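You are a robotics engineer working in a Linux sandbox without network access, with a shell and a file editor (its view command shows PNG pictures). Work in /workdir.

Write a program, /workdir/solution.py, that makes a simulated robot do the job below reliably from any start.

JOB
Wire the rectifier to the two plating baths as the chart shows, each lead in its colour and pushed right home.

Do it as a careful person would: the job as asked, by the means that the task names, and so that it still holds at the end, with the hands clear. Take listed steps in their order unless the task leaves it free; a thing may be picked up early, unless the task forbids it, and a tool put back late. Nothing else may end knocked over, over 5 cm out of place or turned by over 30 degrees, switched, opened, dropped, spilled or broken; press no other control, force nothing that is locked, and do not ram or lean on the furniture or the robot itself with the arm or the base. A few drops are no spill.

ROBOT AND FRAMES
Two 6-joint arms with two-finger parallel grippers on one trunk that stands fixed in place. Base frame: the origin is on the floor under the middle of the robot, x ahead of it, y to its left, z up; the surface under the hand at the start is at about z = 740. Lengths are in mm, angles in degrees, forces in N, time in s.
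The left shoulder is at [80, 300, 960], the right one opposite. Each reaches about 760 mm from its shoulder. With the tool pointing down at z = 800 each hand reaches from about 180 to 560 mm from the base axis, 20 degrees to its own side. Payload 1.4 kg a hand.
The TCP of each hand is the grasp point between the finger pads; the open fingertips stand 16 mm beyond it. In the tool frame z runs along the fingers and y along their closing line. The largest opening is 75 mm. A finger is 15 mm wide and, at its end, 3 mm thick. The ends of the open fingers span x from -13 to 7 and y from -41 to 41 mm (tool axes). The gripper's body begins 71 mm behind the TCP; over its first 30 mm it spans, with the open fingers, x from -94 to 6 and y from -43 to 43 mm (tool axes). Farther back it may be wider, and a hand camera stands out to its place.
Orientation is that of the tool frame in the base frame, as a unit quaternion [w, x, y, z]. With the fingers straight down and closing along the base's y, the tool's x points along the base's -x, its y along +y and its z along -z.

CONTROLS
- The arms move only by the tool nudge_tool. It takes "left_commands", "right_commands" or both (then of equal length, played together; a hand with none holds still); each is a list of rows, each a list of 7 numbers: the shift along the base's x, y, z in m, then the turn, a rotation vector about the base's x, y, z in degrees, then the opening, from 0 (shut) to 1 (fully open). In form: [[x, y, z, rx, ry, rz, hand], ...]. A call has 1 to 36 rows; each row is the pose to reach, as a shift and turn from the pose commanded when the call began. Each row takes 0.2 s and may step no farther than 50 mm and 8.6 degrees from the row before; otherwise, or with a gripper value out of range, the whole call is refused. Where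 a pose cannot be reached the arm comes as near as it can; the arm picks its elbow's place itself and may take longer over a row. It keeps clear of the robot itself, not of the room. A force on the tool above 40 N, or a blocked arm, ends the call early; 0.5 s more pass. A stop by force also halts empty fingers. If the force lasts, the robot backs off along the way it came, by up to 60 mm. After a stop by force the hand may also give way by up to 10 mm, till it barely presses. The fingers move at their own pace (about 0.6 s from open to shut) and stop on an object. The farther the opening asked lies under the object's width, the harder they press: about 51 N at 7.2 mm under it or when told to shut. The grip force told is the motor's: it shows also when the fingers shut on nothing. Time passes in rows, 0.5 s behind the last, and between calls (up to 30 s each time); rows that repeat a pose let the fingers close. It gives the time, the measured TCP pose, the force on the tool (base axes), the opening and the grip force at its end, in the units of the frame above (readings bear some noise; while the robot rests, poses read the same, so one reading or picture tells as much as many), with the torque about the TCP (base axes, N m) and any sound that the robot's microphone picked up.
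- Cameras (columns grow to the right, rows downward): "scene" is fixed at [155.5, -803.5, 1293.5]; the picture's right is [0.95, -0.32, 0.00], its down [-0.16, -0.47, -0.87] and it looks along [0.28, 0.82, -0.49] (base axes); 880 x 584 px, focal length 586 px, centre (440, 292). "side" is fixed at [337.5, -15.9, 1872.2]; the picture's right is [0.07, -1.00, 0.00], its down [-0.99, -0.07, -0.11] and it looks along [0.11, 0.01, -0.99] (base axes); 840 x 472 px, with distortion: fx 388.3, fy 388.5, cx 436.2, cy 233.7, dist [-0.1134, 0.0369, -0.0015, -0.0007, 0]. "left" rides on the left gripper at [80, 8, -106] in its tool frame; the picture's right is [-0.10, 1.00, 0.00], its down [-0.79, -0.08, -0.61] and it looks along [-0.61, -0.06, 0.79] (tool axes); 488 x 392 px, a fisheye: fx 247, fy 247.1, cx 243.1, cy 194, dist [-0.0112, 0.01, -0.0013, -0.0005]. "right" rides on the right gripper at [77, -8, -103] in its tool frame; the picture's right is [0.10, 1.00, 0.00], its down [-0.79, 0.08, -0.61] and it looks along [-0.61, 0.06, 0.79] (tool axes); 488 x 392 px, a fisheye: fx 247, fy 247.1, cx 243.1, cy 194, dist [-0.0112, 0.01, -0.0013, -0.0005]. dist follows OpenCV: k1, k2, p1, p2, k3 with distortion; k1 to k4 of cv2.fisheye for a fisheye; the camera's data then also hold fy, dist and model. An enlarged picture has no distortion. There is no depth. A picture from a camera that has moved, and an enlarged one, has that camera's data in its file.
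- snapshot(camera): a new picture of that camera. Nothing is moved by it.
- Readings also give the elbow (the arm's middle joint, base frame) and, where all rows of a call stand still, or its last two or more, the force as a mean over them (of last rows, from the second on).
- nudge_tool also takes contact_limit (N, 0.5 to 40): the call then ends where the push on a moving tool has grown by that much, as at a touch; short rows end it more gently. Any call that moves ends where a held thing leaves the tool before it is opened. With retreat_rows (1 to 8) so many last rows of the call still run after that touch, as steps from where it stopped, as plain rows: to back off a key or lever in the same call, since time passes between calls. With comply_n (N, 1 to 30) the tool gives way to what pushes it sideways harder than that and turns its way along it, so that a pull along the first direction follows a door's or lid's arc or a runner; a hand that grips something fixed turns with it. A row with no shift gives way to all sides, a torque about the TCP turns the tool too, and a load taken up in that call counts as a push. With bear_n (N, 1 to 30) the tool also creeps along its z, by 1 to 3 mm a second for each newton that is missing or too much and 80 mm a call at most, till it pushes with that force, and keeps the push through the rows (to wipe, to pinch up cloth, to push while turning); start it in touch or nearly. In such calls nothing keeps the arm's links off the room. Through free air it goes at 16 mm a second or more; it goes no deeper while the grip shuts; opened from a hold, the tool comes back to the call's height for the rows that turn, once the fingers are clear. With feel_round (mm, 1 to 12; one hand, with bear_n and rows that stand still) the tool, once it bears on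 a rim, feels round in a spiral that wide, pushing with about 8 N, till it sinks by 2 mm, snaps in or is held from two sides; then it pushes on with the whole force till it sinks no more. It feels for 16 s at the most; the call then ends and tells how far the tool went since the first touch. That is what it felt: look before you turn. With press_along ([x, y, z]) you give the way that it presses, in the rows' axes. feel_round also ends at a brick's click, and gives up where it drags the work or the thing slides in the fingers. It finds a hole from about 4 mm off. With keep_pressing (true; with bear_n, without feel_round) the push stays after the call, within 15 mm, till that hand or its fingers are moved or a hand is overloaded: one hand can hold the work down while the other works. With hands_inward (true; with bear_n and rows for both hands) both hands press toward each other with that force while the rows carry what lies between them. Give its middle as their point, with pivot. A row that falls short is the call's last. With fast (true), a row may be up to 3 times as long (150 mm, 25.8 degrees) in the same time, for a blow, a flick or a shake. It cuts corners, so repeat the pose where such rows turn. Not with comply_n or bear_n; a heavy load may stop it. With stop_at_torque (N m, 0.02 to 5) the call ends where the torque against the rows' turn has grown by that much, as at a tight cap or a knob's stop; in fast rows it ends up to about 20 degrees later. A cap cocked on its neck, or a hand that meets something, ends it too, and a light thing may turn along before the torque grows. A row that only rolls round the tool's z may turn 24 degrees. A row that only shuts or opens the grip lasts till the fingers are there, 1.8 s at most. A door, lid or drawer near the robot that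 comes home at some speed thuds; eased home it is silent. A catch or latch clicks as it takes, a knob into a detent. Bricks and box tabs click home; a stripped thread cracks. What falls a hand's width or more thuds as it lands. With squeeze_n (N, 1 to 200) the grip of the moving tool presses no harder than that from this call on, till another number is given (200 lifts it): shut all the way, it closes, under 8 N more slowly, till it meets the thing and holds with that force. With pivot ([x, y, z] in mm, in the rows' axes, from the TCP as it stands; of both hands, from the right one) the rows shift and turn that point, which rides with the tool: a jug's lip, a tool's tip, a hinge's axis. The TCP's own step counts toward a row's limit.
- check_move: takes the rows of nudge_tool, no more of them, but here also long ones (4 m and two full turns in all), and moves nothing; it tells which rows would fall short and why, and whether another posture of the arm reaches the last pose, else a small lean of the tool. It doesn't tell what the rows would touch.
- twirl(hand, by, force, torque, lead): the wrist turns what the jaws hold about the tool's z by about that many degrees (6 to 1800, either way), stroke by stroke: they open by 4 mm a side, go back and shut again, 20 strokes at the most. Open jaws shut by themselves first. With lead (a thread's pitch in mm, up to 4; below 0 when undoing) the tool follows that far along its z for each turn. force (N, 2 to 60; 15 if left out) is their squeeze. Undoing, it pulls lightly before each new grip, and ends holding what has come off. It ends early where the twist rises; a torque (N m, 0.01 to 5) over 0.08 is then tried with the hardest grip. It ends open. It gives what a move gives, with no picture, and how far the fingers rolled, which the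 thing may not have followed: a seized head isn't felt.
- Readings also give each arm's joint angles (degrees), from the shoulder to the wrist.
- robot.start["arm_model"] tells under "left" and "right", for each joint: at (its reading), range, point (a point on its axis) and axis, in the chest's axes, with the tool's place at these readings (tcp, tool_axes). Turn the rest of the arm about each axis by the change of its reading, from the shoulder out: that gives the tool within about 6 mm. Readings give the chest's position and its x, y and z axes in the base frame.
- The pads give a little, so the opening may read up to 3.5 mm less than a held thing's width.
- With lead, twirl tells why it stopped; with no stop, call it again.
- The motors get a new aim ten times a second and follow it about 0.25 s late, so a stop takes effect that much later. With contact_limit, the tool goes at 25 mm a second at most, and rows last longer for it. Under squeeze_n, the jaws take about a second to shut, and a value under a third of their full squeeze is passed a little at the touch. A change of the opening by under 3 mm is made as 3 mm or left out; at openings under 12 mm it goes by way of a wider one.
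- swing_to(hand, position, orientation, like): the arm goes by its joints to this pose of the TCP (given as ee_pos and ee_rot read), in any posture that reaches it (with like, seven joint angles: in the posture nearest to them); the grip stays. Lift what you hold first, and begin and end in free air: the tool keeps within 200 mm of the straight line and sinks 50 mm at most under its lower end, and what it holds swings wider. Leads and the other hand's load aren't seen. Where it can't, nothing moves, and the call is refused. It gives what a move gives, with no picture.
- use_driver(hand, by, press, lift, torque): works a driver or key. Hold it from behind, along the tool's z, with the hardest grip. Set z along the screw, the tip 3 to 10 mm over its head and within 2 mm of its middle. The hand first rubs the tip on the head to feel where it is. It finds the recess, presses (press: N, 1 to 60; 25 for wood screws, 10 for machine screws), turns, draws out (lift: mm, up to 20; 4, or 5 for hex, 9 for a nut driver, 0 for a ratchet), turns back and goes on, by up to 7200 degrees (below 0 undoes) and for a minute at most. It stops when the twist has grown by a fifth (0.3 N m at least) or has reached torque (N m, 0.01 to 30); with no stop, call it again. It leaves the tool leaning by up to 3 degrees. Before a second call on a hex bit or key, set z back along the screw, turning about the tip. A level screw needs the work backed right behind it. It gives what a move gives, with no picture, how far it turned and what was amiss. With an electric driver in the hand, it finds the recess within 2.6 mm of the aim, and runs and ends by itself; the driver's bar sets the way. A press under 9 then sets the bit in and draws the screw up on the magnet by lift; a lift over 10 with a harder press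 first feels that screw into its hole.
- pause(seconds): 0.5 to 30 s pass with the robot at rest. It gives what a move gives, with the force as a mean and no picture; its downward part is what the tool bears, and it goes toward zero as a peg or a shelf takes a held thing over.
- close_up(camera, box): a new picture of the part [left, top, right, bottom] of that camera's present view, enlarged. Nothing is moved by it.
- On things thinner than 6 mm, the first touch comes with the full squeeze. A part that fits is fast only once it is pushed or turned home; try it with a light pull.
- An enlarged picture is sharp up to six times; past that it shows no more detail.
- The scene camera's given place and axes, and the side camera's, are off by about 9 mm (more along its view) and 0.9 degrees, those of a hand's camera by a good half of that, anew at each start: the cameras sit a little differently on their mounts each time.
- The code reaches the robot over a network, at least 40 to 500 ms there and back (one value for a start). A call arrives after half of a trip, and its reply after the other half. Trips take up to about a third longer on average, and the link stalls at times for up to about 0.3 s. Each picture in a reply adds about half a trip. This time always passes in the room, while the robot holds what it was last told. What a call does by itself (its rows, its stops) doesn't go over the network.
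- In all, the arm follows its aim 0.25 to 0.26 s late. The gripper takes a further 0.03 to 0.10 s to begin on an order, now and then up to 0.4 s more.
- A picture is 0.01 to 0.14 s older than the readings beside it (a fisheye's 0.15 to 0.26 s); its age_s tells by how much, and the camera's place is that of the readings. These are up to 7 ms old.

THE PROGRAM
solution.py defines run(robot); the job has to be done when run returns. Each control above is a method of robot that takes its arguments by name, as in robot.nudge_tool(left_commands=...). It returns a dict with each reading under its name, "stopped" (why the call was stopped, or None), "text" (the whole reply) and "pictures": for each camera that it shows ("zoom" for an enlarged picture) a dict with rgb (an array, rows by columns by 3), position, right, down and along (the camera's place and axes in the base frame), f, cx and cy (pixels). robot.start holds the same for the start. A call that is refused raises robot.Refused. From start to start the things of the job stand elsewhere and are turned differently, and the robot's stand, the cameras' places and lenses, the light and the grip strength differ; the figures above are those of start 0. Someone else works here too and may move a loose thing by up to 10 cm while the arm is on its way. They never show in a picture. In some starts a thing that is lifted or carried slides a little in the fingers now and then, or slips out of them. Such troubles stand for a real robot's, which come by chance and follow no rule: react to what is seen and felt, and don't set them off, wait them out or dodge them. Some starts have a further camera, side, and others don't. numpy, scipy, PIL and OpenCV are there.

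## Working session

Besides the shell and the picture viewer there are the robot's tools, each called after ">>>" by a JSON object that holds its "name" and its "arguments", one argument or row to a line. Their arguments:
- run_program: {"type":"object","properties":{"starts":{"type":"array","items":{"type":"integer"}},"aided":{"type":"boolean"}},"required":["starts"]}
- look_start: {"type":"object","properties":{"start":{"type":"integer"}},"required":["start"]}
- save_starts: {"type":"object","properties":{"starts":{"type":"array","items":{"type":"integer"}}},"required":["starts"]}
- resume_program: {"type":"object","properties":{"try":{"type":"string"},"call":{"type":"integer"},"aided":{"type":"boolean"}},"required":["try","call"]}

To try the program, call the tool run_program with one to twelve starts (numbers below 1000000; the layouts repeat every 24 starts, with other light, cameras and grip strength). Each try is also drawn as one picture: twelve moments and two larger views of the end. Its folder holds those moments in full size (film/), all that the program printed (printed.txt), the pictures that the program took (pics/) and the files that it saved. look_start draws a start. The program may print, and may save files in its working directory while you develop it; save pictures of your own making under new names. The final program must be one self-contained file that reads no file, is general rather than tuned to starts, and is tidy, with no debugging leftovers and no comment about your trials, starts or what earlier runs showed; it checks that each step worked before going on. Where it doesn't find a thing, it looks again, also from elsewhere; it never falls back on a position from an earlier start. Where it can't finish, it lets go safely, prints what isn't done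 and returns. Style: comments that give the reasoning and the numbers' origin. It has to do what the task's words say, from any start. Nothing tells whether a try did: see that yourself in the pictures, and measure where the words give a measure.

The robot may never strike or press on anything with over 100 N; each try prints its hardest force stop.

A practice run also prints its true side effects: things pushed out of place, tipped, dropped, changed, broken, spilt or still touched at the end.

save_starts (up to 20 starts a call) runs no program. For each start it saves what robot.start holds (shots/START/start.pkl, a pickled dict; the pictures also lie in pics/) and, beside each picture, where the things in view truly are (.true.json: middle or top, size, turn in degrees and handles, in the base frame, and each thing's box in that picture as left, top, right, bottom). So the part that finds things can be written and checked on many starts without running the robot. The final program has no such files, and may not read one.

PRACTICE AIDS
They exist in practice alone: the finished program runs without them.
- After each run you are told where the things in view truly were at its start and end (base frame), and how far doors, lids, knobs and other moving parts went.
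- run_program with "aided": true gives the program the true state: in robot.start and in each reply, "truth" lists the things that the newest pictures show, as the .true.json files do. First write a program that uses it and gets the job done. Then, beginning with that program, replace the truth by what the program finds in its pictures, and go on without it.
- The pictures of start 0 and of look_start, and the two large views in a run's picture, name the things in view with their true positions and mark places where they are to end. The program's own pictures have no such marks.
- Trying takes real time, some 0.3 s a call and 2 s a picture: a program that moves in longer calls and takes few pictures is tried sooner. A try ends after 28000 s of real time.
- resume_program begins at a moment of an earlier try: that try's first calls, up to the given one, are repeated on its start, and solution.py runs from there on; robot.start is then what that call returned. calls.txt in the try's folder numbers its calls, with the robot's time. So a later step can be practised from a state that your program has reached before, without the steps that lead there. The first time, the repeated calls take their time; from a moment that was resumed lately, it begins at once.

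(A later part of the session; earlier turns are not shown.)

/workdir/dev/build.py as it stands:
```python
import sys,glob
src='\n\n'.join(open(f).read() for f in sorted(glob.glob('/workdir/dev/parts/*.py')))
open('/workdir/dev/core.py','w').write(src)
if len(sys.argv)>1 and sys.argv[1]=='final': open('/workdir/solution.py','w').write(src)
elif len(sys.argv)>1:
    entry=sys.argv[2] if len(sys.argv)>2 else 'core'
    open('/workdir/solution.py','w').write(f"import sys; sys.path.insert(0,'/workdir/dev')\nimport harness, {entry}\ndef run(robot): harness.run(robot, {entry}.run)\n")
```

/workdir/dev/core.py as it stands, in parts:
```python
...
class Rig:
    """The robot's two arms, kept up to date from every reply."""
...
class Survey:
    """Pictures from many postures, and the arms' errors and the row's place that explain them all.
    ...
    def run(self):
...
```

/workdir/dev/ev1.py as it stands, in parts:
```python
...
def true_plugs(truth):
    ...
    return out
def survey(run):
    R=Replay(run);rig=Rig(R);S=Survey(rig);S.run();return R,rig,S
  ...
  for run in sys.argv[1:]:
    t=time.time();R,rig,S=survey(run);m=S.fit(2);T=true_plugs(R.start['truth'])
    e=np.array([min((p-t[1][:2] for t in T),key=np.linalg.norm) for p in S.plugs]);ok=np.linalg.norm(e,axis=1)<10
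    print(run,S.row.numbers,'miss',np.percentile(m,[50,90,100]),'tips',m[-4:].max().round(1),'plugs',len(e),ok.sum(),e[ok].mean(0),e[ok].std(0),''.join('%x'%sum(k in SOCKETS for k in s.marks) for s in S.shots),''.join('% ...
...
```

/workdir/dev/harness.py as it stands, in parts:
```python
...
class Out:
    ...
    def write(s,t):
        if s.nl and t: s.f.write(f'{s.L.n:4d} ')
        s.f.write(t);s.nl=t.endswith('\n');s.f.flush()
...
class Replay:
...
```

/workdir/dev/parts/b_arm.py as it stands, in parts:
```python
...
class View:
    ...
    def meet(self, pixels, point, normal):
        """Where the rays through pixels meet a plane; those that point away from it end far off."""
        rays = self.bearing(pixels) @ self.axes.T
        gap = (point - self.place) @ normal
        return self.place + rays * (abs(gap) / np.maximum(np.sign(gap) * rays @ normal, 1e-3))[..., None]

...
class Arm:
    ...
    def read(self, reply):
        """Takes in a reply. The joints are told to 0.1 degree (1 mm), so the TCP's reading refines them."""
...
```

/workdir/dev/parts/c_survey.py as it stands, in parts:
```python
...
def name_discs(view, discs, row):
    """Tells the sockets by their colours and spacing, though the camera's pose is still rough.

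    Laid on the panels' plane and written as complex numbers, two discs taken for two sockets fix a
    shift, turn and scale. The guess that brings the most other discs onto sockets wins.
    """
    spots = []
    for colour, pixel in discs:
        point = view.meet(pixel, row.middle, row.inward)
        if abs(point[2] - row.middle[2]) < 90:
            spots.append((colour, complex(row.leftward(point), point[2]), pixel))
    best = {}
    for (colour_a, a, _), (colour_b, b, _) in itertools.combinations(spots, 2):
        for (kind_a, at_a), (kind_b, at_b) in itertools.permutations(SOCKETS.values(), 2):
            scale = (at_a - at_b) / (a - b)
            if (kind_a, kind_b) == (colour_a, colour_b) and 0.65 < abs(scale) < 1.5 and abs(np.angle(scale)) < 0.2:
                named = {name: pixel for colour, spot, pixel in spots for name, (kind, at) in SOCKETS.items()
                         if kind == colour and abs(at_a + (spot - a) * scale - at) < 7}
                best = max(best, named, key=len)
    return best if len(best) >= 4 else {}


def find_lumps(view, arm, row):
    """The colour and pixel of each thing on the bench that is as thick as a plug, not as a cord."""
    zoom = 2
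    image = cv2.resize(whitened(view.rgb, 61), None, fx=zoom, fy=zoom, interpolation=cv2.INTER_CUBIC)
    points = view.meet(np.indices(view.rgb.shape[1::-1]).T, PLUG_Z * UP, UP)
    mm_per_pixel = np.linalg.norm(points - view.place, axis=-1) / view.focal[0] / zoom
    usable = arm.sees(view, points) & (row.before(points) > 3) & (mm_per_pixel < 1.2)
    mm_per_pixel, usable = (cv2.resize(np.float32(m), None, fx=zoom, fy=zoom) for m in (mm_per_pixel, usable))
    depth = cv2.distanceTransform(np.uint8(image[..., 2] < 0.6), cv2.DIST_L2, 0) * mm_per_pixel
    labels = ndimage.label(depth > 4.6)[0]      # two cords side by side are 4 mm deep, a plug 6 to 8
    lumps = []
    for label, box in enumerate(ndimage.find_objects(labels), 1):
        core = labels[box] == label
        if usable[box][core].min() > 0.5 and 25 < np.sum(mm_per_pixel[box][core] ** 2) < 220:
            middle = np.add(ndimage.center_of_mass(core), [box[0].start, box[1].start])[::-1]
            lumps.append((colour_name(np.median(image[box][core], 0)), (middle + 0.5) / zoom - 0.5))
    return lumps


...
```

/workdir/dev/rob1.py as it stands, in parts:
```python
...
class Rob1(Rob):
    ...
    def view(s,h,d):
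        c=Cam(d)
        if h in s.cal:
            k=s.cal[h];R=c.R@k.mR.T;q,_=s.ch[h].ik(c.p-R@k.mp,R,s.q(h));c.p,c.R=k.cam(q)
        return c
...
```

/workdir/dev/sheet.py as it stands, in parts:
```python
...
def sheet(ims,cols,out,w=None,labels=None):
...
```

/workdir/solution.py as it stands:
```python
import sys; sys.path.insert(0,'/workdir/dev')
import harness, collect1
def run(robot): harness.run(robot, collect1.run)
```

View /workdir/v/a.png

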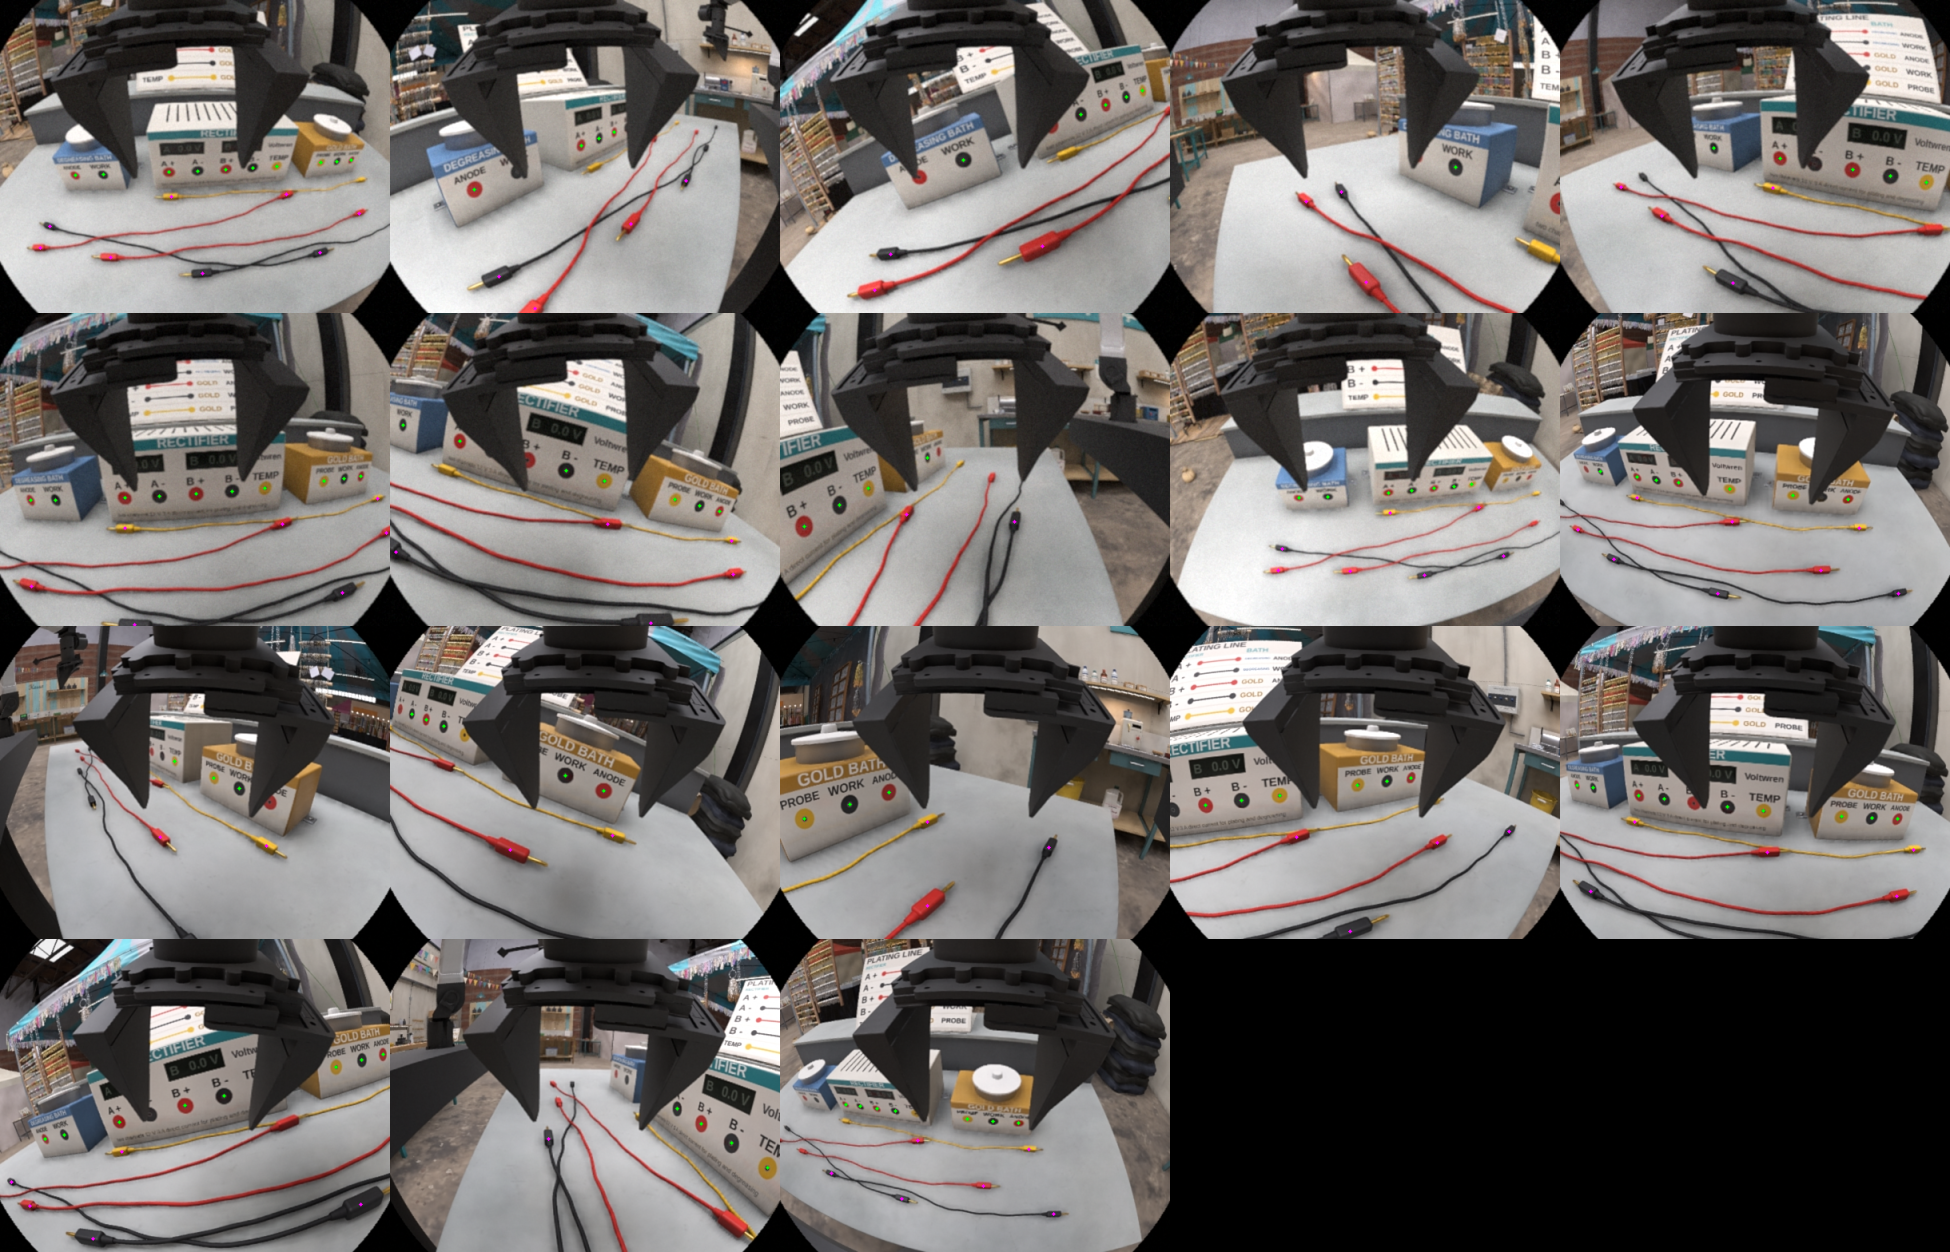

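>>> {"name": "run_program", "arguments": {
  "starts": [3,4,5,6,7,8,9,10,11,12,13],
  "aided": true
}}

```text
start 3: the program ran to its end; ended at 85 s after 67 calls; force stops 0; side effects: none; picture: runs/010_start3/film.png
truly, at the start (base frame, mm): red lead middle [416.0, 55.0, 742.0]; red plug middle [441.0, 306.0, 746.0], turned 100.0 degrees; red plug middle [396.0, -196.0, 746.0], turned 13.0 degrees; black lead middle [337.0, 125.0, 743.0]; black plug middle [376.0, 362.0, 746.0], turned 169.0 degrees; black plug middle [293.0, -114.0, 746.0], turned 161.0 degrees; yellow lead middle [329.0, 26.0, 742.0]; yellow plug middle [323.0, 278.0, 746.0], turned 95.0 degrees; yellow plug middle [335.0, -226.0, 746.0], turned 100.0 degrees; black lead middle [254.0, -150.0, 742.0]; black plug middle [258.0, 102.0, 746.0], turned 83.0 degrees; black plug middle [250.0, -402.0, 746.0], turned 71.0 degrees; red lead middle [453.0, -168.0, 742.0]; red plug middle [435.0, 83.0, 746.0], turned 105.0 degrees; red plug middle [473.0, -419.0, 746.0], turned 82.0 degrees
truly, at the end (base frame, mm): red lead middle [416.0, 55.0, 742.0]; red plug middle [441.0, 306.0, 746.0], turned 100.0 degrees; red plug middle [396.0, -196.0, 746.0], turned 13.0 degrees; black lead middle [337.0, 125.0, 743.0]; black plug middle [376.0, 362.0, 746.0], turned 169.0 degrees; black plug middle [293.0, -114.0, 746.0], turned 161.0 degrees; yellow lead middle [329.0, 26.0, 742.0]; yellow plug middle [323.0, 278.0, 746.0], turned 95.0 degrees; yellow plug middle [335.0, -226.0, 746.0], turned 100.0 degrees; black lead middle [254.0, -150.0, 742.0]; black plug middle [258.0, 102.0, 746.0], turned 83.0 degrees; black plug middle [250.0, -402.0, 746.0], turned 71.0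 degrees; red lead middle [453.0, -168.0, 742.0]; red plug middle [435.0, 83.0, 746.0], turned 105.0 degrees; red plug middle [473.0, -419.0, 746.0], turned 82.0 degrees

start 4: the program ran to its end; ended at 80 s after 67 calls; force stops 0; side effects: none; picture: runs/010_start4/film.png
truly, at the start (base frame, mm): red lead middle [424.0, 74.0, 742.0]; red plug middle [459.0, 324.0, 746.0], turned 75.0 degrees; red plug middle [401.0, -177.0, 746.0], turned 74.0 degrees; black lead middle [296.0, 202.0, 742.0]; black plug middle [287.0, 453.0, 746.0], turned 86.0 degrees; black plug middle [305.0, -50.0, 746.0], turned 74.0 degrees; yellow lead middle [451.0, -43.0, 742.0]; yellow plug middle [462.0, 209.0, 746.0], turned 82.0 degrees; yellow plug middle [444.0, -295.0, 746.0], turned 94.0 degrees; black lead middle [240.0, -81.0, 742.0]; black plug middle [248.0, 171.0, 746.0], turned 82.0 degrees; black plug middle [231.0, -333.0, 746.0], turned 70.0 degrees; red lead middle [363.0, -38.0, 742.0]; red plug middle [345.0, 213.0, 746.0], turned 102.0 degrees; red plug middle [381.0, -290.0, 746.0], turned 73.0 degrees
truly, at the end (base frame, mm): red lead middle [424.0, 74.0, 742.0]; red plug middle [459.0, 324.0, 746.0], turned 75.0 degrees; red plug middle [401.0, -177.0, 746.0], turned 74.0 degrees; black lead middle [296.0, 202.0, 742.0]; black plug middle [287.0, 453.0, 746.0], turned 86.0 degrees; black plug middle [305.0, -50.0, 746.0], turned 74.0 degrees; yellow lead middle [451.0, -43.0, 742.0]; yellow plug middle [462.0, 209.0, 746.0], turned 82.0 degrees; yellow plug middle [444.0, -295.0, 746.0], turned 94.0 degrees; black lead middle [240.0, -81.0, 742.0]; black plug middle [248.0, 171.0, 746.0], turned 82.0 degrees; black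 plug middle [231.0, -333.0, 746.0], turned 70.0 degrees; red lead middle [363.0, -38.0, 742.0]; red plug middle [345.0, 213.0, 746.0], turned 102.0 degrees; red plug middle [381.0, -290.0, 746.0], turned 73.0 degrees

start 5: the program ran to its end; ended at 90 s after 67 calls; force stops 0; side effects: none; picture: runs/010_start5/film.png
truly, at the start (base frame, mm): red lead middle [482.0, -5.0, 742.0]; red plug middle [509.0, 246.0, 746.0], turned 92.0 degrees; red plug middle [456.0, -255.0, 746.0], turned 53.0 degrees; black lead middle [330.0, 29.0, 742.0]; black plug middle [316.0, 280.0, 746.0], turned 87.0 degrees; black plug middle [344.0, -223.0, 746.0], turned 75.0 degrees; yellow lead middle [416.0, -42.0, 742.0]; yellow plug middle [411.0, 210.0, 746.0], turned 84.0 degrees; yellow plug middle [421.0, -294.0, 746.0], turned 96.0 degrees; black lead middle [387.0, -208.0, 742.0]; black plug middle [397.0, 44.0, 746.0], turned 81.0 degrees; black plug middle [377.0, -460.0, 746.0], turned 70.0 degrees; red lead middle [498.0, -171.0, 743.0]; red plug middle [486.0, 81.0, 746.0], turned -86.0 degrees; red plug middle [510.0, -423.0, 746.0], turned 85.0 degrees
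truly, at the end (base frame, mm): red lead middle [482.0, -5.0, 742.0]; red plug middle [509.0, 246.0, 746.0], turned 92.0 degrees; red plug middle [456.0, -255.0, 746.0], turned 53.0 degrees; black lead middle [330.0, 29.0, 742.0]; black plug middle [316.0, 280.0, 746.0], turned 87.0 degrees; black plug middle [344.0, -223.0, 746.0], turned 75.0 degrees; yellow lead middle [416.0, -42.0, 742.0]; yellow plug middle [411.0, 210.0, 746.0], turned 84.0 degrees; yellow plug middle [421.0, -294.0, 746.0], turned 96.0 degrees; black lead middle [387.0, -208.0, 742.0]; black plug middle [397.0, 44.0, 746.0], turned 81.0 degrees; black plug middle [377.0, -460.0, 746.0], turned 70.0 degrees; red lead middle [498.0, -171.0, 743.0]; red plug middle [486.0, 81.0, 746.0], turned -86.0 degrees; red plug middle [510.0, -423.0, 746.0], turned 85.0 degrees

start 6: the program ran to its end; ended at 99 s after 67 calls; force stops 0; side effects: none; picture: runs/010_start6/film.png
truly, at the start (base frame, mm): red lead middle [371.0, 51.0, 742.0]; red plug middle [339.0, 301.0, 746.0], turned 96.0 degrees; red plug middle [402.0, -199.0, 746.0], turned 79.0 degrees; black lead middle [297.0, 67.0, 742.0]; black plug middle [297.0, 319.0, 746.0], turned 84.0 degrees; black plug middle [285.0, -185.0, 746.0], turned 80.0 degrees; yellow lead middle [419.0, -49.0, 742.0]; yellow plug middle [377.0, 200.0, 746.0], turned 88.0 degrees; yellow plug middle [460.0, -297.0, 746.0], turned 102.0 degrees; black lead middle [342.0, -180.0, 742.0]; black plug middle [353.0, 72.0, 746.0], turned 79.0 degrees; black plug middle [330.0, -432.0, 746.0], turned 69.0 degrees; red lead middle [320.0, -30.0, 742.0]; red plug middle [341.0, 221.0, 746.0], turned 86.0 degrees; red plug middle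 [298.0, -281.0, 746.0], turned 68.0 degrees
truly, at the end (base frame, mm): red lead middle [371.0, 51.0, 742.0]; red plug middle [339.0, 301.0, 746.0], turned 96.0 degrees; red plug middle [402.0, -199.0, 746.0], turned 79.0 degrees; black lead middle [297.0, 67.0, 742.0]; black plug middle [297.0, 319.0, 746.0], turned 84.0 degrees; black plug middle [285.0, -185.0, 746.0], turned 80.0 degrees; yellow lead middle [419.0, -49.0, 742.0]; yellow plug middle [377.0, 200.0, 746.0], turned 88.0 degrees; yellow plug middle [460.0, -297.0, 746.0], turned 102.0 degrees; black lead middle [342.0, -180.0, 742.0]; black plug middle [353.0, 72.0, 746.0], turned 79.0 degrees; black plug middle [330.0, -432.0, 746.0], turned 69.0 degrees; red lead middle [320.0, -30.0, 742.0]; red plug middle [341.0, 221.0, 746.0], turned 86.0 degrees; red plug middle [298.0, -281.0, 746.0], turned 68.0 degrees

start 7: the program ran to its end; ended at 88 s after 67 calls; force stops 0; side effects: none; picture: runs/010_start7/film.png
truly, at the start (base frame, mm): red lead middle [409.0, 10.0, 742.0]; red plug middle [450.0, 258.0, 746.0], turned 108.0 degrees; red plug middle [382.0, -240.0, 746.0], turned 77.0 degrees; black lead middle [465.0, 24.0, 743.0]; black plug middle [392.0, 264.0, 746.0], turned -40.0 degrees; black plug middle [521.0, -222.0, 746.0], turned 71.0 degrees; yellow lead middle [430.0, -198.0, 742.0]; yellow plug middle [442.0, 55.0, 746.0], turned 76.0 degrees; yellow plug middle [431.0, -450.0, 746.0], turned 97.0 degrees; black lead middle [277.0, -128.0, 742.0]; black plug middle [280.0, 123.0, 746.0], turned 83.0 degrees; black plug middle [273.0, -380.0, 746.0], turned 71.0 degrees; red lead middle [340.0, -166.0, 742.0]; red plug middle [359.0,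 85.0, 746.0], turned 94.0 degrees; red plug middle [321.0, -418.0, 746.0], turned 64.0 degrees
truly, at the end (base frame, mm): red lead middle [409.0, 10.0, 742.0]; red plug middle [450.0, 258.0, 746.0], turned 108.0 degrees; red plug middle [382.0, -240.0, 746.0], turned 77.0 degrees; black lead middle [465.0, 24.0, 743.0]; black plug middle [392.0, 264.0, 746.0], turned -40.0 degrees; black plug middle [521.0, -222.0, 746.0], turned 71.0 degrees; yellow lead middle [430.0, -198.0, 742.0]; yellow plug middle [442.0, 55.0, 746.0], turned 76.0 degrees; yellow plug middle [431.0, -450.0, 746.0], turned 97.0 degrees; black lead middle [277.0, -128.0, 742.0]; black plug middle [280.0, 123.0, 746.0], turned 83.0 degrees; black plug middle [273.0, -380.0, 746.0], turned 71.0 degrees; red lead middle [340.0, -166.0, 742.0]; red plug middle [359.0, 85.0, 746.0], turned 94.0 degrees; red plug middle [321.0, -418.0, 746.0], turned 64.0 degrees

start 8: the program ran to its end; ended at 86 s after 67 calls; force stops 0; side effects: none; picture: runs/010_start8/film.png
truly, at the start (base frame, mm): red lead middle [399.0, 142.0, 742.0]; red plug middle [422.0, 393.0, 746.0], turned -160.0 degrees; red plug middle [377.0, -109.0, 746.0], turned -97.0 degrees; black lead middle [292.0, 63.0, 742.0]; black plug middle [286.0, 315.0, 746.0], turned 85.0 degrees; black plug middle [297.0, -189.0, 746.0], turned 73.0 degrees; yellow lead middle [365.0, 62.0, 742.0]; yellow plug middle [324.0, 311.0, 746.0], turned 93.0 degrees; yellow plug middle [404.0, -187.0, 746.0], turned 100.0 degrees; black lead middle [266.0, -29.0, 742.0]; black plug middle [244.0, 222.0, 746.0], turned 89.0 degrees; black plug middle [287.0, -280.0, 746.0], turned 77.0 degrees; red lead middle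 [323.0, -53.0, 742.0]; red plug middle [311.0, 199.0, 746.0], turned 101.0 degrees; red plug middle [336.0, -305.0, 746.0], turned 71.0 degrees
truly, at the end (base frame, mm): red lead middle [399.0, 142.0, 742.0]; red plug middle [422.0, 393.0, 746.0], turned -160.0 degrees; red plug middle [377.0, -109.0, 746.0], turned -97.0 degrees; black lead middle [292.0, 63.0, 742.0]; black plug middle [286.0, 315.0, 746.0], turned 85.0 degrees; black plug middle [297.0, -189.0, 746.0], turned 73.0 degrees; yellow lead middle [365.0, 62.0, 742.0]; yellow plug middle [324.0, 311.0, 746.0], turned 93.0 degrees; yellow plug middle [404.0, -187.0, 746.0], turned 100.0 degrees; black lead middle [266.0, -29.0, 742.0]; black plug middle [244.0, 222.0, 746.0], turned 89.0 degrees; black plug middle [287.0, -280.0, 746.0], turned 77.0 degrees; red lead middle [323.0, -53.0, 742.0]; red plug middle [311.0, 199.0, 746.0], turned 101.0 degrees; red plug middle [336.0, -305.0, 746.0], turned 71.0 degrees

start 9: the program ran to its end; ended at 91 s after 67 calls; force stops 0; side effects: none; picture: runs/010_start9/film.png
truly, at the start (base frame, mm): red lead middle [383.0, 127.0, 742.0]; red plug middle [356.0, 378.0, 746.0], turned 97.0 degrees; red plug middle [412.0, -123.0, 746.0], turned 49.0 degrees; black lead middle [264.0, 40.0, 742.0]; black plug middle [270.0, 291.0, 746.0], turned 25.0 degrees; black plug middle [256.0, -211.0, 746.0], turned 164.0 degrees; yellow lead middle [392.0, 78.0, 744.0]; yellow plug middle [458.0, 313.0, 746.0], turned 146.0 degrees; yellow plug middle [353.0, -158.0, 746.0], turned 173.0 degrees; black lead middle [277.0, -157.0, 743.0]; black plug middle [222.0, 85.0, 746.0], turned -66.0 degrees; black plug middle [296.0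, -408.0, 746.0], turned 111.0 degrees; red lead middle [426.0, -5.0, 742.0]; red plug middle [397.0, 245.0, 746.0], turned 107.0 degrees; red plug middle [459.0, -255.0, 746.0], turned 91.0 degrees
truly, at the end (base frame, mm): red lead middle [383.0, 127.0, 742.0]; red plug middle [356.0, 378.0, 746.0], turned 97.0 degrees; red plug middle [412.0, -123.0, 746.0], turned 49.0 degrees; black lead middle [264.0, 40.0, 742.0]; black plug middle [270.0, 291.0, 746.0], turned 25.0 degrees; black plug middle [256.0, -211.0, 746.0], turned 164.0 degrees; yellow lead middle [392.0, 78.0, 744.0]; yellow plug middle [458.0, 313.0, 746.0], turned 146.0 degrees; yellow plug middle [353.0, -158.0, 746.0], turned 173.0 degrees; black lead middle [277.0, -157.0, 743.0]; black plug middle [222.0, 85.0, 746.0], turned -66.0 degrees; black plug middle [296.0, -408.0, 746.0], turned 111.0 degrees; red lead middle [426.0, -5.0, 742.0]; red plug middle [397.0, 245.0, 746.0], turned 107.0 degrees; red plug middle [459.0, -255.0, 746.0], turned 91.0 degrees

start 10: the program ran to its end; ended at 104 s after 67 calls; force stops 0; side effects: none; picture: runs/010_start10/film.png
truly, at the start (base frame, mm): red lead middle [447.0, 75.0, 743.0]; red plug middle [354.0, 308.0, 746.0], turned 98.0 degrees; red plug middle [527.0, -163.0, 746.0], turned 10.0 degrees; black lead middle [378.0, 52.0, 743.0]; black plug middle [429.0, 298.0, 746.0], turned 87.0 degrees; black plug middle [333.0, -196.0, 746.0], turned 39.0 degrees; yellow lead middle [477.0, -43.0, 742.0]; yellow plug middle [420.0, 198.0, 749.0], turned -175.0 degrees; yellow plug middle [517.0, -290.0, 746.0], turned 26.0 degrees; black lead middle [317.0, -277.0, 742.0]; black plug middle [299.0, -25.0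, 746.0], turned 85.0 degrees; black plug middle [334.0, -528.0, 746.0], turned 77.0 degrees; red lead middle [492.0, -12.0, 743.0]; red plug middle [516.0, 238.0, 746.0], turned 113.0 degrees; red plug middle [451.0, -261.0, 746.0], turned 6.0 degrees
truly, at the end (base frame, mm): red lead middle [447.0, 75.0, 743.0]; red plug middle [354.0, 308.0, 746.0], turned 98.0 degrees; red plug middle [527.0, -163.0, 746.0], turned 10.0 degrees; black lead middle [378.0, 52.0, 743.0]; black plug middle [429.0, 298.0, 746.0], turned 87.0 degrees; black plug middle [333.0, -196.0, 746.0], turned 39.0 degrees; yellow lead middle [477.0, -43.0, 742.0]; yellow plug middle [420.0, 198.0, 749.0], turned -175.0 degrees; yellow plug middle [517.0, -290.0, 746.0], turned 26.0 degrees; black lead middle [317.0, -277.0, 742.0]; black plug middle [299.0, -25.0, 746.0], turned 85.0 degrees; black plug middle [334.0, -528.0, 746.0], turned 77.0 degrees; red lead middle [492.0, -12.0, 743.0]; red plug middle [516.0, 238.0, 746.0], turned 113.0 degrees; red plug middle [451.0, -261.0, 746.0], turned 6.0 degrees

start 11: the program ran to its end; ended at 18 s after 11 calls; force stops 0; side effects: none; picture: runs/010_start11/film.png
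truly, at the start (base frame, mm): red lead middle [379.0, 79.0, 743.0]; red plug middle [321.0, 324.0, 746.0], turned 99.0 degrees; red plug middle [443.0, -165.0, 746.0], turned -72.0 degrees; black lead middle [261.0, 40.0, 742.0]; black plug middle [240.0, 291.0, 746.0], turned 88.0 degrees; black plug middle [281.0, -211.0, 746.0], turned 77.0 degrees; yellow lead middle [440.0, -46.0, 743.0]; yellow plug middle [458.0, 199.0, 746.0], turned 116.0 degrees; yellow plug middle [426.0, -292.0, 746.0], turned -58.0 degrees; black lead middle [237.0, -178.0, 742.0]; black plug middle [225.0, 74.0, 746.0], turned 86.0 degrees; black plug middle [249.0, -430.0, 746.0], turned 75.0 degrees; red lead middle [416.0, -184.0, 743.0]; red plug middle [431.0, 62.0, 746.0], turned -81.0 degrees; red plug middle [389.0, -432.0, 746.0], turned 14.0 degrees
truly, at the end (base frame, mm): red lead middle [379.0, 79.0, 743.0]; red plug middle [321.0, 324.0, 746.0], turned 99.0 degrees; red plug middle [443.0, -165.0, 746.0], turned -72.0 degrees; black lead middle [261.0, 40.0, 742.0]; black plug middle [240.0, 291.0, 746.0], turned 88.0 degrees; black plug middle [281.0, -211.0, 746.0], turned 77.0 degrees; yellow lead middle [440.0, -46.0, 743.0]; yellow plug middle [458.0, 199.0, 746.0], turned 116.0 degrees; yellow plug middle [426.0, -292.0, 746.0], turned -58.0 degrees; black lead middle [237.0, -178.0, 742.0]; black plug middle [225.0, 74.0, 746.0], turned 86.0 degrees; black plug middle [249.0, -430.0, 746.0], turned 75.0 degrees; red lead middle [416.0, -184.0, 743.0]; red plug middle [431.0, 62.0, 746.0], turned -81.0 degrees; red plug middle [389.0, -432.0, 746.0], turned 14.0 degrees
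CRASH

start 12: the program ran to its end; ended at 105 s after 67 calls; force stops 0; side effects: none; picture: runs/010_start12/film.png
truly, at the start (base frame, mm): red lead middle [501.0, 179.0, 742.0]; red plug middle [547.0, 425.0, 746.0], turned 4.0 degrees; red plug middle [453.0, -67.0, 746.0], turned 11.0 degrees; black lead middle [348.0, 92.0, 743.0]; black plug middle [354.0, 344.0, 746.0], turned -61.0 degrees; black plug middle [331.0, -160.0, 746.0], turned -99.0 degrees; yellow lead middle [481.0, -103.0, 742.0]; yellow plug middle [518.0, 144.0, 746.0], turned -19.0 degrees; yellow plug middle [442.0, -349.0, 746.0], turned -9.0 degrees; black lead middle [352.0, -183.0, 742.0]; black plug middle [287.0, 61.0, 746.0], turned 168.0 degrees; black plug middle [416.0, -427.0, 746.0], turned 91.0 degrees; red lead middle [489.0, 12.0, 744.0]; red plug middle [484.0, 264.0, 746.0], turned -39.0 degrees; red plug middle [503.0, -239.0, 746.0], turned 28.0 degrees
truly, at the end (base frame, mm): red lead middle [501.0, 179.0, 742.0]; red plug middle [547.0, 425.0, 746.0], turned 4.0 degrees; red plug middle [453.0, -67.0, 746.0], turned 11.0 degrees; black lead middle [348.0, 92.0, 743.0]; black plug middle [354.0, 344.0, 746.0], turned -61.0 degrees; black plug middle [331.0, -160.0, 746.0], turned -99.0 degrees; yellow lead middle [481.0, -103.0, 742.0]; yellow plug middle [518.0, 144.0, 746.0], turned -19.0 degrees; yellow plug middle [442.0, -349.0, 746.0], turned -9.0 degrees; black lead middle [352.0, -183.0, 742.0]; black plug middle [287.0, 61.0, 746.0], turned 168.0 degrees; black plug middle [416.0, -427.0, 746.0], turned 91.0 degrees; red lead middle [489.0, 12.0, 744.0]; red plug middle [484.0, 264.0, 746.0], turned -39.0 degrees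; red plug middle [503.0, -239.0, 746.0], turned 28.0 degrees

start 13: the program ran to its end; ended at 108 s after 67 calls; force stops 0; side effects: none; picture: runs/010_start13/film.png
truly, at the start (base frame, mm): red lead middle [397.0, -34.0, 742.0]; red plug middle [405.0, 217.0, 746.0], turned 52.0 degrees; red plug middle [394.0, -284.0, 746.0], turned -63.0 degrees; black lead middle [370.0, 72.0, 743.0]; black plug middle [346.0, 323.0, 746.0], turned 99.0 degrees; black plug middle [398.0, -178.0, 746.0], turned -78.0 degrees; yellow lead middle [333.0, -5.0, 743.0]; yellow plug middle [317.0, 247.0, 746.0], turned 105.0 degrees; yellow plug middle [364.0, -253.0, 746.0], turned -74.0 degrees; black lead middle [235.0, -119.0, 742.0]; black plug middle [244.0, 133.0, 746.0], turned 82.0 degrees; black plug middle [226.0, -371.0, 746.0], turned 70.0 degrees; red lead middle [351.0, -124.0, 743.0]; red plug middle [341.0, 127.0, 748.0], turned -175.0 degrees; red plug middle [363.0, -375.0, 746.0], turned 18.0 degrees
truly, at the end (base frame, mm): red lead middle [397.0, -34.0, 742.0]; red plug middle [405.0, 217.0, 746.0], turned 52.0 degrees; red plug middle [394.0, -284.0, 746.0], turned -63.0 degrees; black lead middle [370.0, 72.0, 743.0]; black plug middle [346.0, 323.0, 746.0], turned 99.0 degrees; black plug middle [398.0, -178.0, 746.0], turned -78.0 degrees; yellow lead middle [333.0, -5.0, 743.0]; yellow plug middle [317.0, 247.0, 746.0], turned 105.0 degrees; yellow plug middle [364.0, -253.0, 746.0], turned -74.0 degrees; black lead middle [235.0, -119.0, 742.0]; black plug middle [244.0, 133.0, 746.0], turned 82.0 degrees; black plug middle [226.0, -371.0, 746.0], turned 70.0 degrees; red lead middle [351.0, -124.0, 743.0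]; red plug middle [341.0, 127.0, 748.0], turned -175.0 degrees; red plug middle [363.0, -375.0, 746.0], turned 18.0 degrees
```

```bash
cd /workdir && tail -4 runs/010_start11/out.txt; python3 dev/ev1.py $(ls -d runs/010_* | grep -v t11); cat > /tmp/s.py <<'E'
import sys;sys.path.insert(0,'/workdir/dev')
from ev1 import *
R=Replay('runs/010_start11');rig=Rig(R);S=Survey(rig)
try:S.run()
except Exception as e: print(e)
ims=[]
for s in S.shots:
    im=s.view.rgb[...,::-1].copy()
    for k,p in s.discs: cv2.circle(im,tuple(p.round().astype(int)),2,(0,255,0),-1);print(k,s.view.meet(p,S.row.middle,S.row.inward))
    ims.append(im[::-1,::-1]);print()
sheet(ims,3,'v/a.png')
E
python3 /tmp/s.py
```

```text
    raise Trouble(f"the {arm.hand} camera does not find the sockets")
core.Trouble: the left camera does not find the sockets
  11 
  11 wall 13 cpu 1
runs/010_start10 [536.71 -61.1   -1.07] miss [0.51 1.19 2.79] tips 0.7 plugs 6 5 [-0.15 -7.37] [4.1  0.77] 83625a84575635a639 622222214432123213 5
runs/010_start12 [557.18   6.39   0.58] miss [0.42 1.21 2.91] tips 1.4 plugs 9 0 [nan nan] [nan nan] 83515874594725a758 522226515933335236 4
runs/010_start13 [482.26   7.09   0.89] miss [0.62 1.59 5.69] tips 1.7 plugs 10 5 [-3.87  4.49] [0.99 1.26] 75625a74684625a746 553225505932436326 5
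runs/010_start3 [495.19   5.06   1.06] miss [0.41 1.03 5.11] tips 2.0 plugs 10 8 [3.3  2.89] [3.74 1.22] 74725974694725a758 843328426813255527 5
runs/010_start4 [486.79  49.64   0.2 ] miss [0.39 0.85 4.81] tips 1.4 plugs 10 10 [-4.04 -0.78] [0.94 0.72] 844159746726369848 931446416742347426 5
runs/010_start5 [544.5    2.01   0.35] miss [0.43 0.89 5.08] tips 1.6 plugs 10 10 [4.52 1.3 ] [1.41 0.6 ] 73624984564625a648 821246524845258426 5
runs/010_start6 [497.99   1.96   0.68] miss [0.56 1.19 2.47] tips 2.3 plugs 10 5 [5.42 0.47] [1.78 0.7 ] 75625a74694725a648 644345306834223416 5
runs/010_start7 [544.66 -47.03   0.3 ] miss [0.37 0.97 4.47] tips 1.7 plugs 10 10 [4.21 2.34] [1.27 0.91] 63625a846845259638 632246415912435438 5
runs/010_start8 [480.85  50.22   0.48] miss [0.53 1.28 3.98] tips 1.7 plugs 11 5 [-7.52 -0.87] [0.32 0.54] 84425873573636a848 a53253416932255415 5
runs/010_start9 [499.34  12.14   1.16] miss [0.49 1.38 5.32] tips 2.2 plugs 10 2 [4.95 7.02] [2.28 1.62] 83614a84594725a758 852426317823224316 5
the left camera does not find the sockets
yellow [550.    47.02 918.43]
black [ 550.   -402.45  661.86]
yellow [ 550.   -326.32  665.9 ]
yellow [ 550.   -165.73  674.53]
black [550.   -94.33 678.14]
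black [550.    47.31 685.4 ]
red [550.   116.92 688.9 ]
red [550.   372.06 701.77]
black [550.   287.07 697.25]

red [ 550.   -438.79  653.39]
black [ 550.   -363.68  657.85]
yellow [ 550.   -288.85  662.43]
yellow [ 550.   -130.18  672.35]
black [550.   -59.75 676.67]
red [550.    10.09 681.26]
red [550.   400.18 704.87]
black [550.    79.71 685.5 ]
black [550.   316.18 699.99]

yellow [ 550.   -214.25  675.35]
black [ 550.   -142.85  678.12]
red [550.   -71.85 680.82]
red [550.    68.88 685.88]
black [550.   239.42 691.59]
red [550.   324.17 694.75]
/workdir/dev/ev1.py:18: RuntimeWarning: Mean of empty slice.
  print(run,S.row.numbers,'miss',np.percentile(m,[50,90,100]),'tips',m[-4:].max().round(1),'plugs',len(e),ok.sum(),e[ok].mean(0),e[ok].std(0),''.join('%x'%sum(k in SOCKETS for k in s.marks) for s in S.shots),''.join('%x'%sum(k not in SOCKETS for k in s.marks) for s in S.shots),round(time.time()-t),flush=True)
numpy/_core/_methods.py:136: RuntimeWarning: invalid value encountered in divide
  ret = um.true_divide(
numpy/_core/_methods.py:222: RuntimeWarning: Degrees of freedom <= 0 for slice
  ret = _var(a, axis=axis, dtype=dtype, out=out, ddof=ddof,
numpy/_core/_methods.py:180: RuntimeWarning: invalid value encountered in divide
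  arrmean = um.true_divide(arrmean, div, out=arrmean,
numpy/_core/_methods.py:211: RuntimeWarning: invalid value encountered in divide
  ret = um.true_divide(
```

```bash
cd /workdir && python3 - <<'E'
p='/workdir/dev/parts/c_survey.py';s=open(p).read()
s=s.replace('''        if abs(point[2] - row.middle[2]) < 90:
            spots.append(''','''        spots.append(''')
s=s.replace("0.65 < abs(scale) < 1.5","0.6 < abs(scale) < 1.6")
s=s.replace('''(mm_per_pixel < 1.2)
''','''(mm_per_pixel < 1.2)
    usable &= ndimage.minimum_filter(view.rgb.max(-1), 31, mode="constant") > 8     # not cut by the picture's rim
''')
open(p,'w').write(s)
p='/workdir/dev/ev1.py';s=open(p).read()
s=s.replace("def survey(run)","""def align(P,T):
    T=np.array([t[1][:2] for t in T]);P=np.array(P)[:,:2];z=P@[1,1j];w=T@[1,1j];best=None
    for a in z:
        for b in w:
            if abs(a-b)<40:
                r,t=1,b-a
                for g in(15,8,4):
                    j=np.abs((r*z+t)[:,None]-w).argmin(1);ok=np.abs(r*z+t-w[j])<g
                    if ok.sum()<2: break
                    u,v=z[ok],w[j][ok];r=np.sum((v-v.mean())*np.conj(u-u.mean()));r/=abs(r)+1e-12;t=v.mean()-r*u.mean()
                if best is None or ok.sum()>best[0]: best=ok.sum(),r,t
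    return best[1:]
def survey(run)""")
s=s.replace("for p in S.plugs]);ok=np.linalg.norm(e,axis=1)<10","for p in [np.array([z.real,z.imag]) for z in (S.plugs@[1,1j])*r+tt]]);ok=np.linalg.norm(e,axis=1)<5").replace("T=true_plugs(R.start['truth'])","T=true_plugs(R.start['truth']);r,tt=align(S.plugs,T)").replace("e[ok].mean(0),","np.round(complex(*S.row.numbers[:2])*r+tt,1),round(S.row.heading+np.degrees(np.angle(r)),2),len(T),")
open(p,'w').write(s)
E
python3 dev/build.py dev collect1;python3 dev/ev1.py runs/010_start10
```

```text
runs/010_start10 [536.69 -61.14  -1.07] miss [0.48 1.17 2.86] tips 0.9 plugs 6 6 (540.1-50.7j) -0.01 10 [0.88 1.  ] 83625a84575635a639 422211113321122203 5
```

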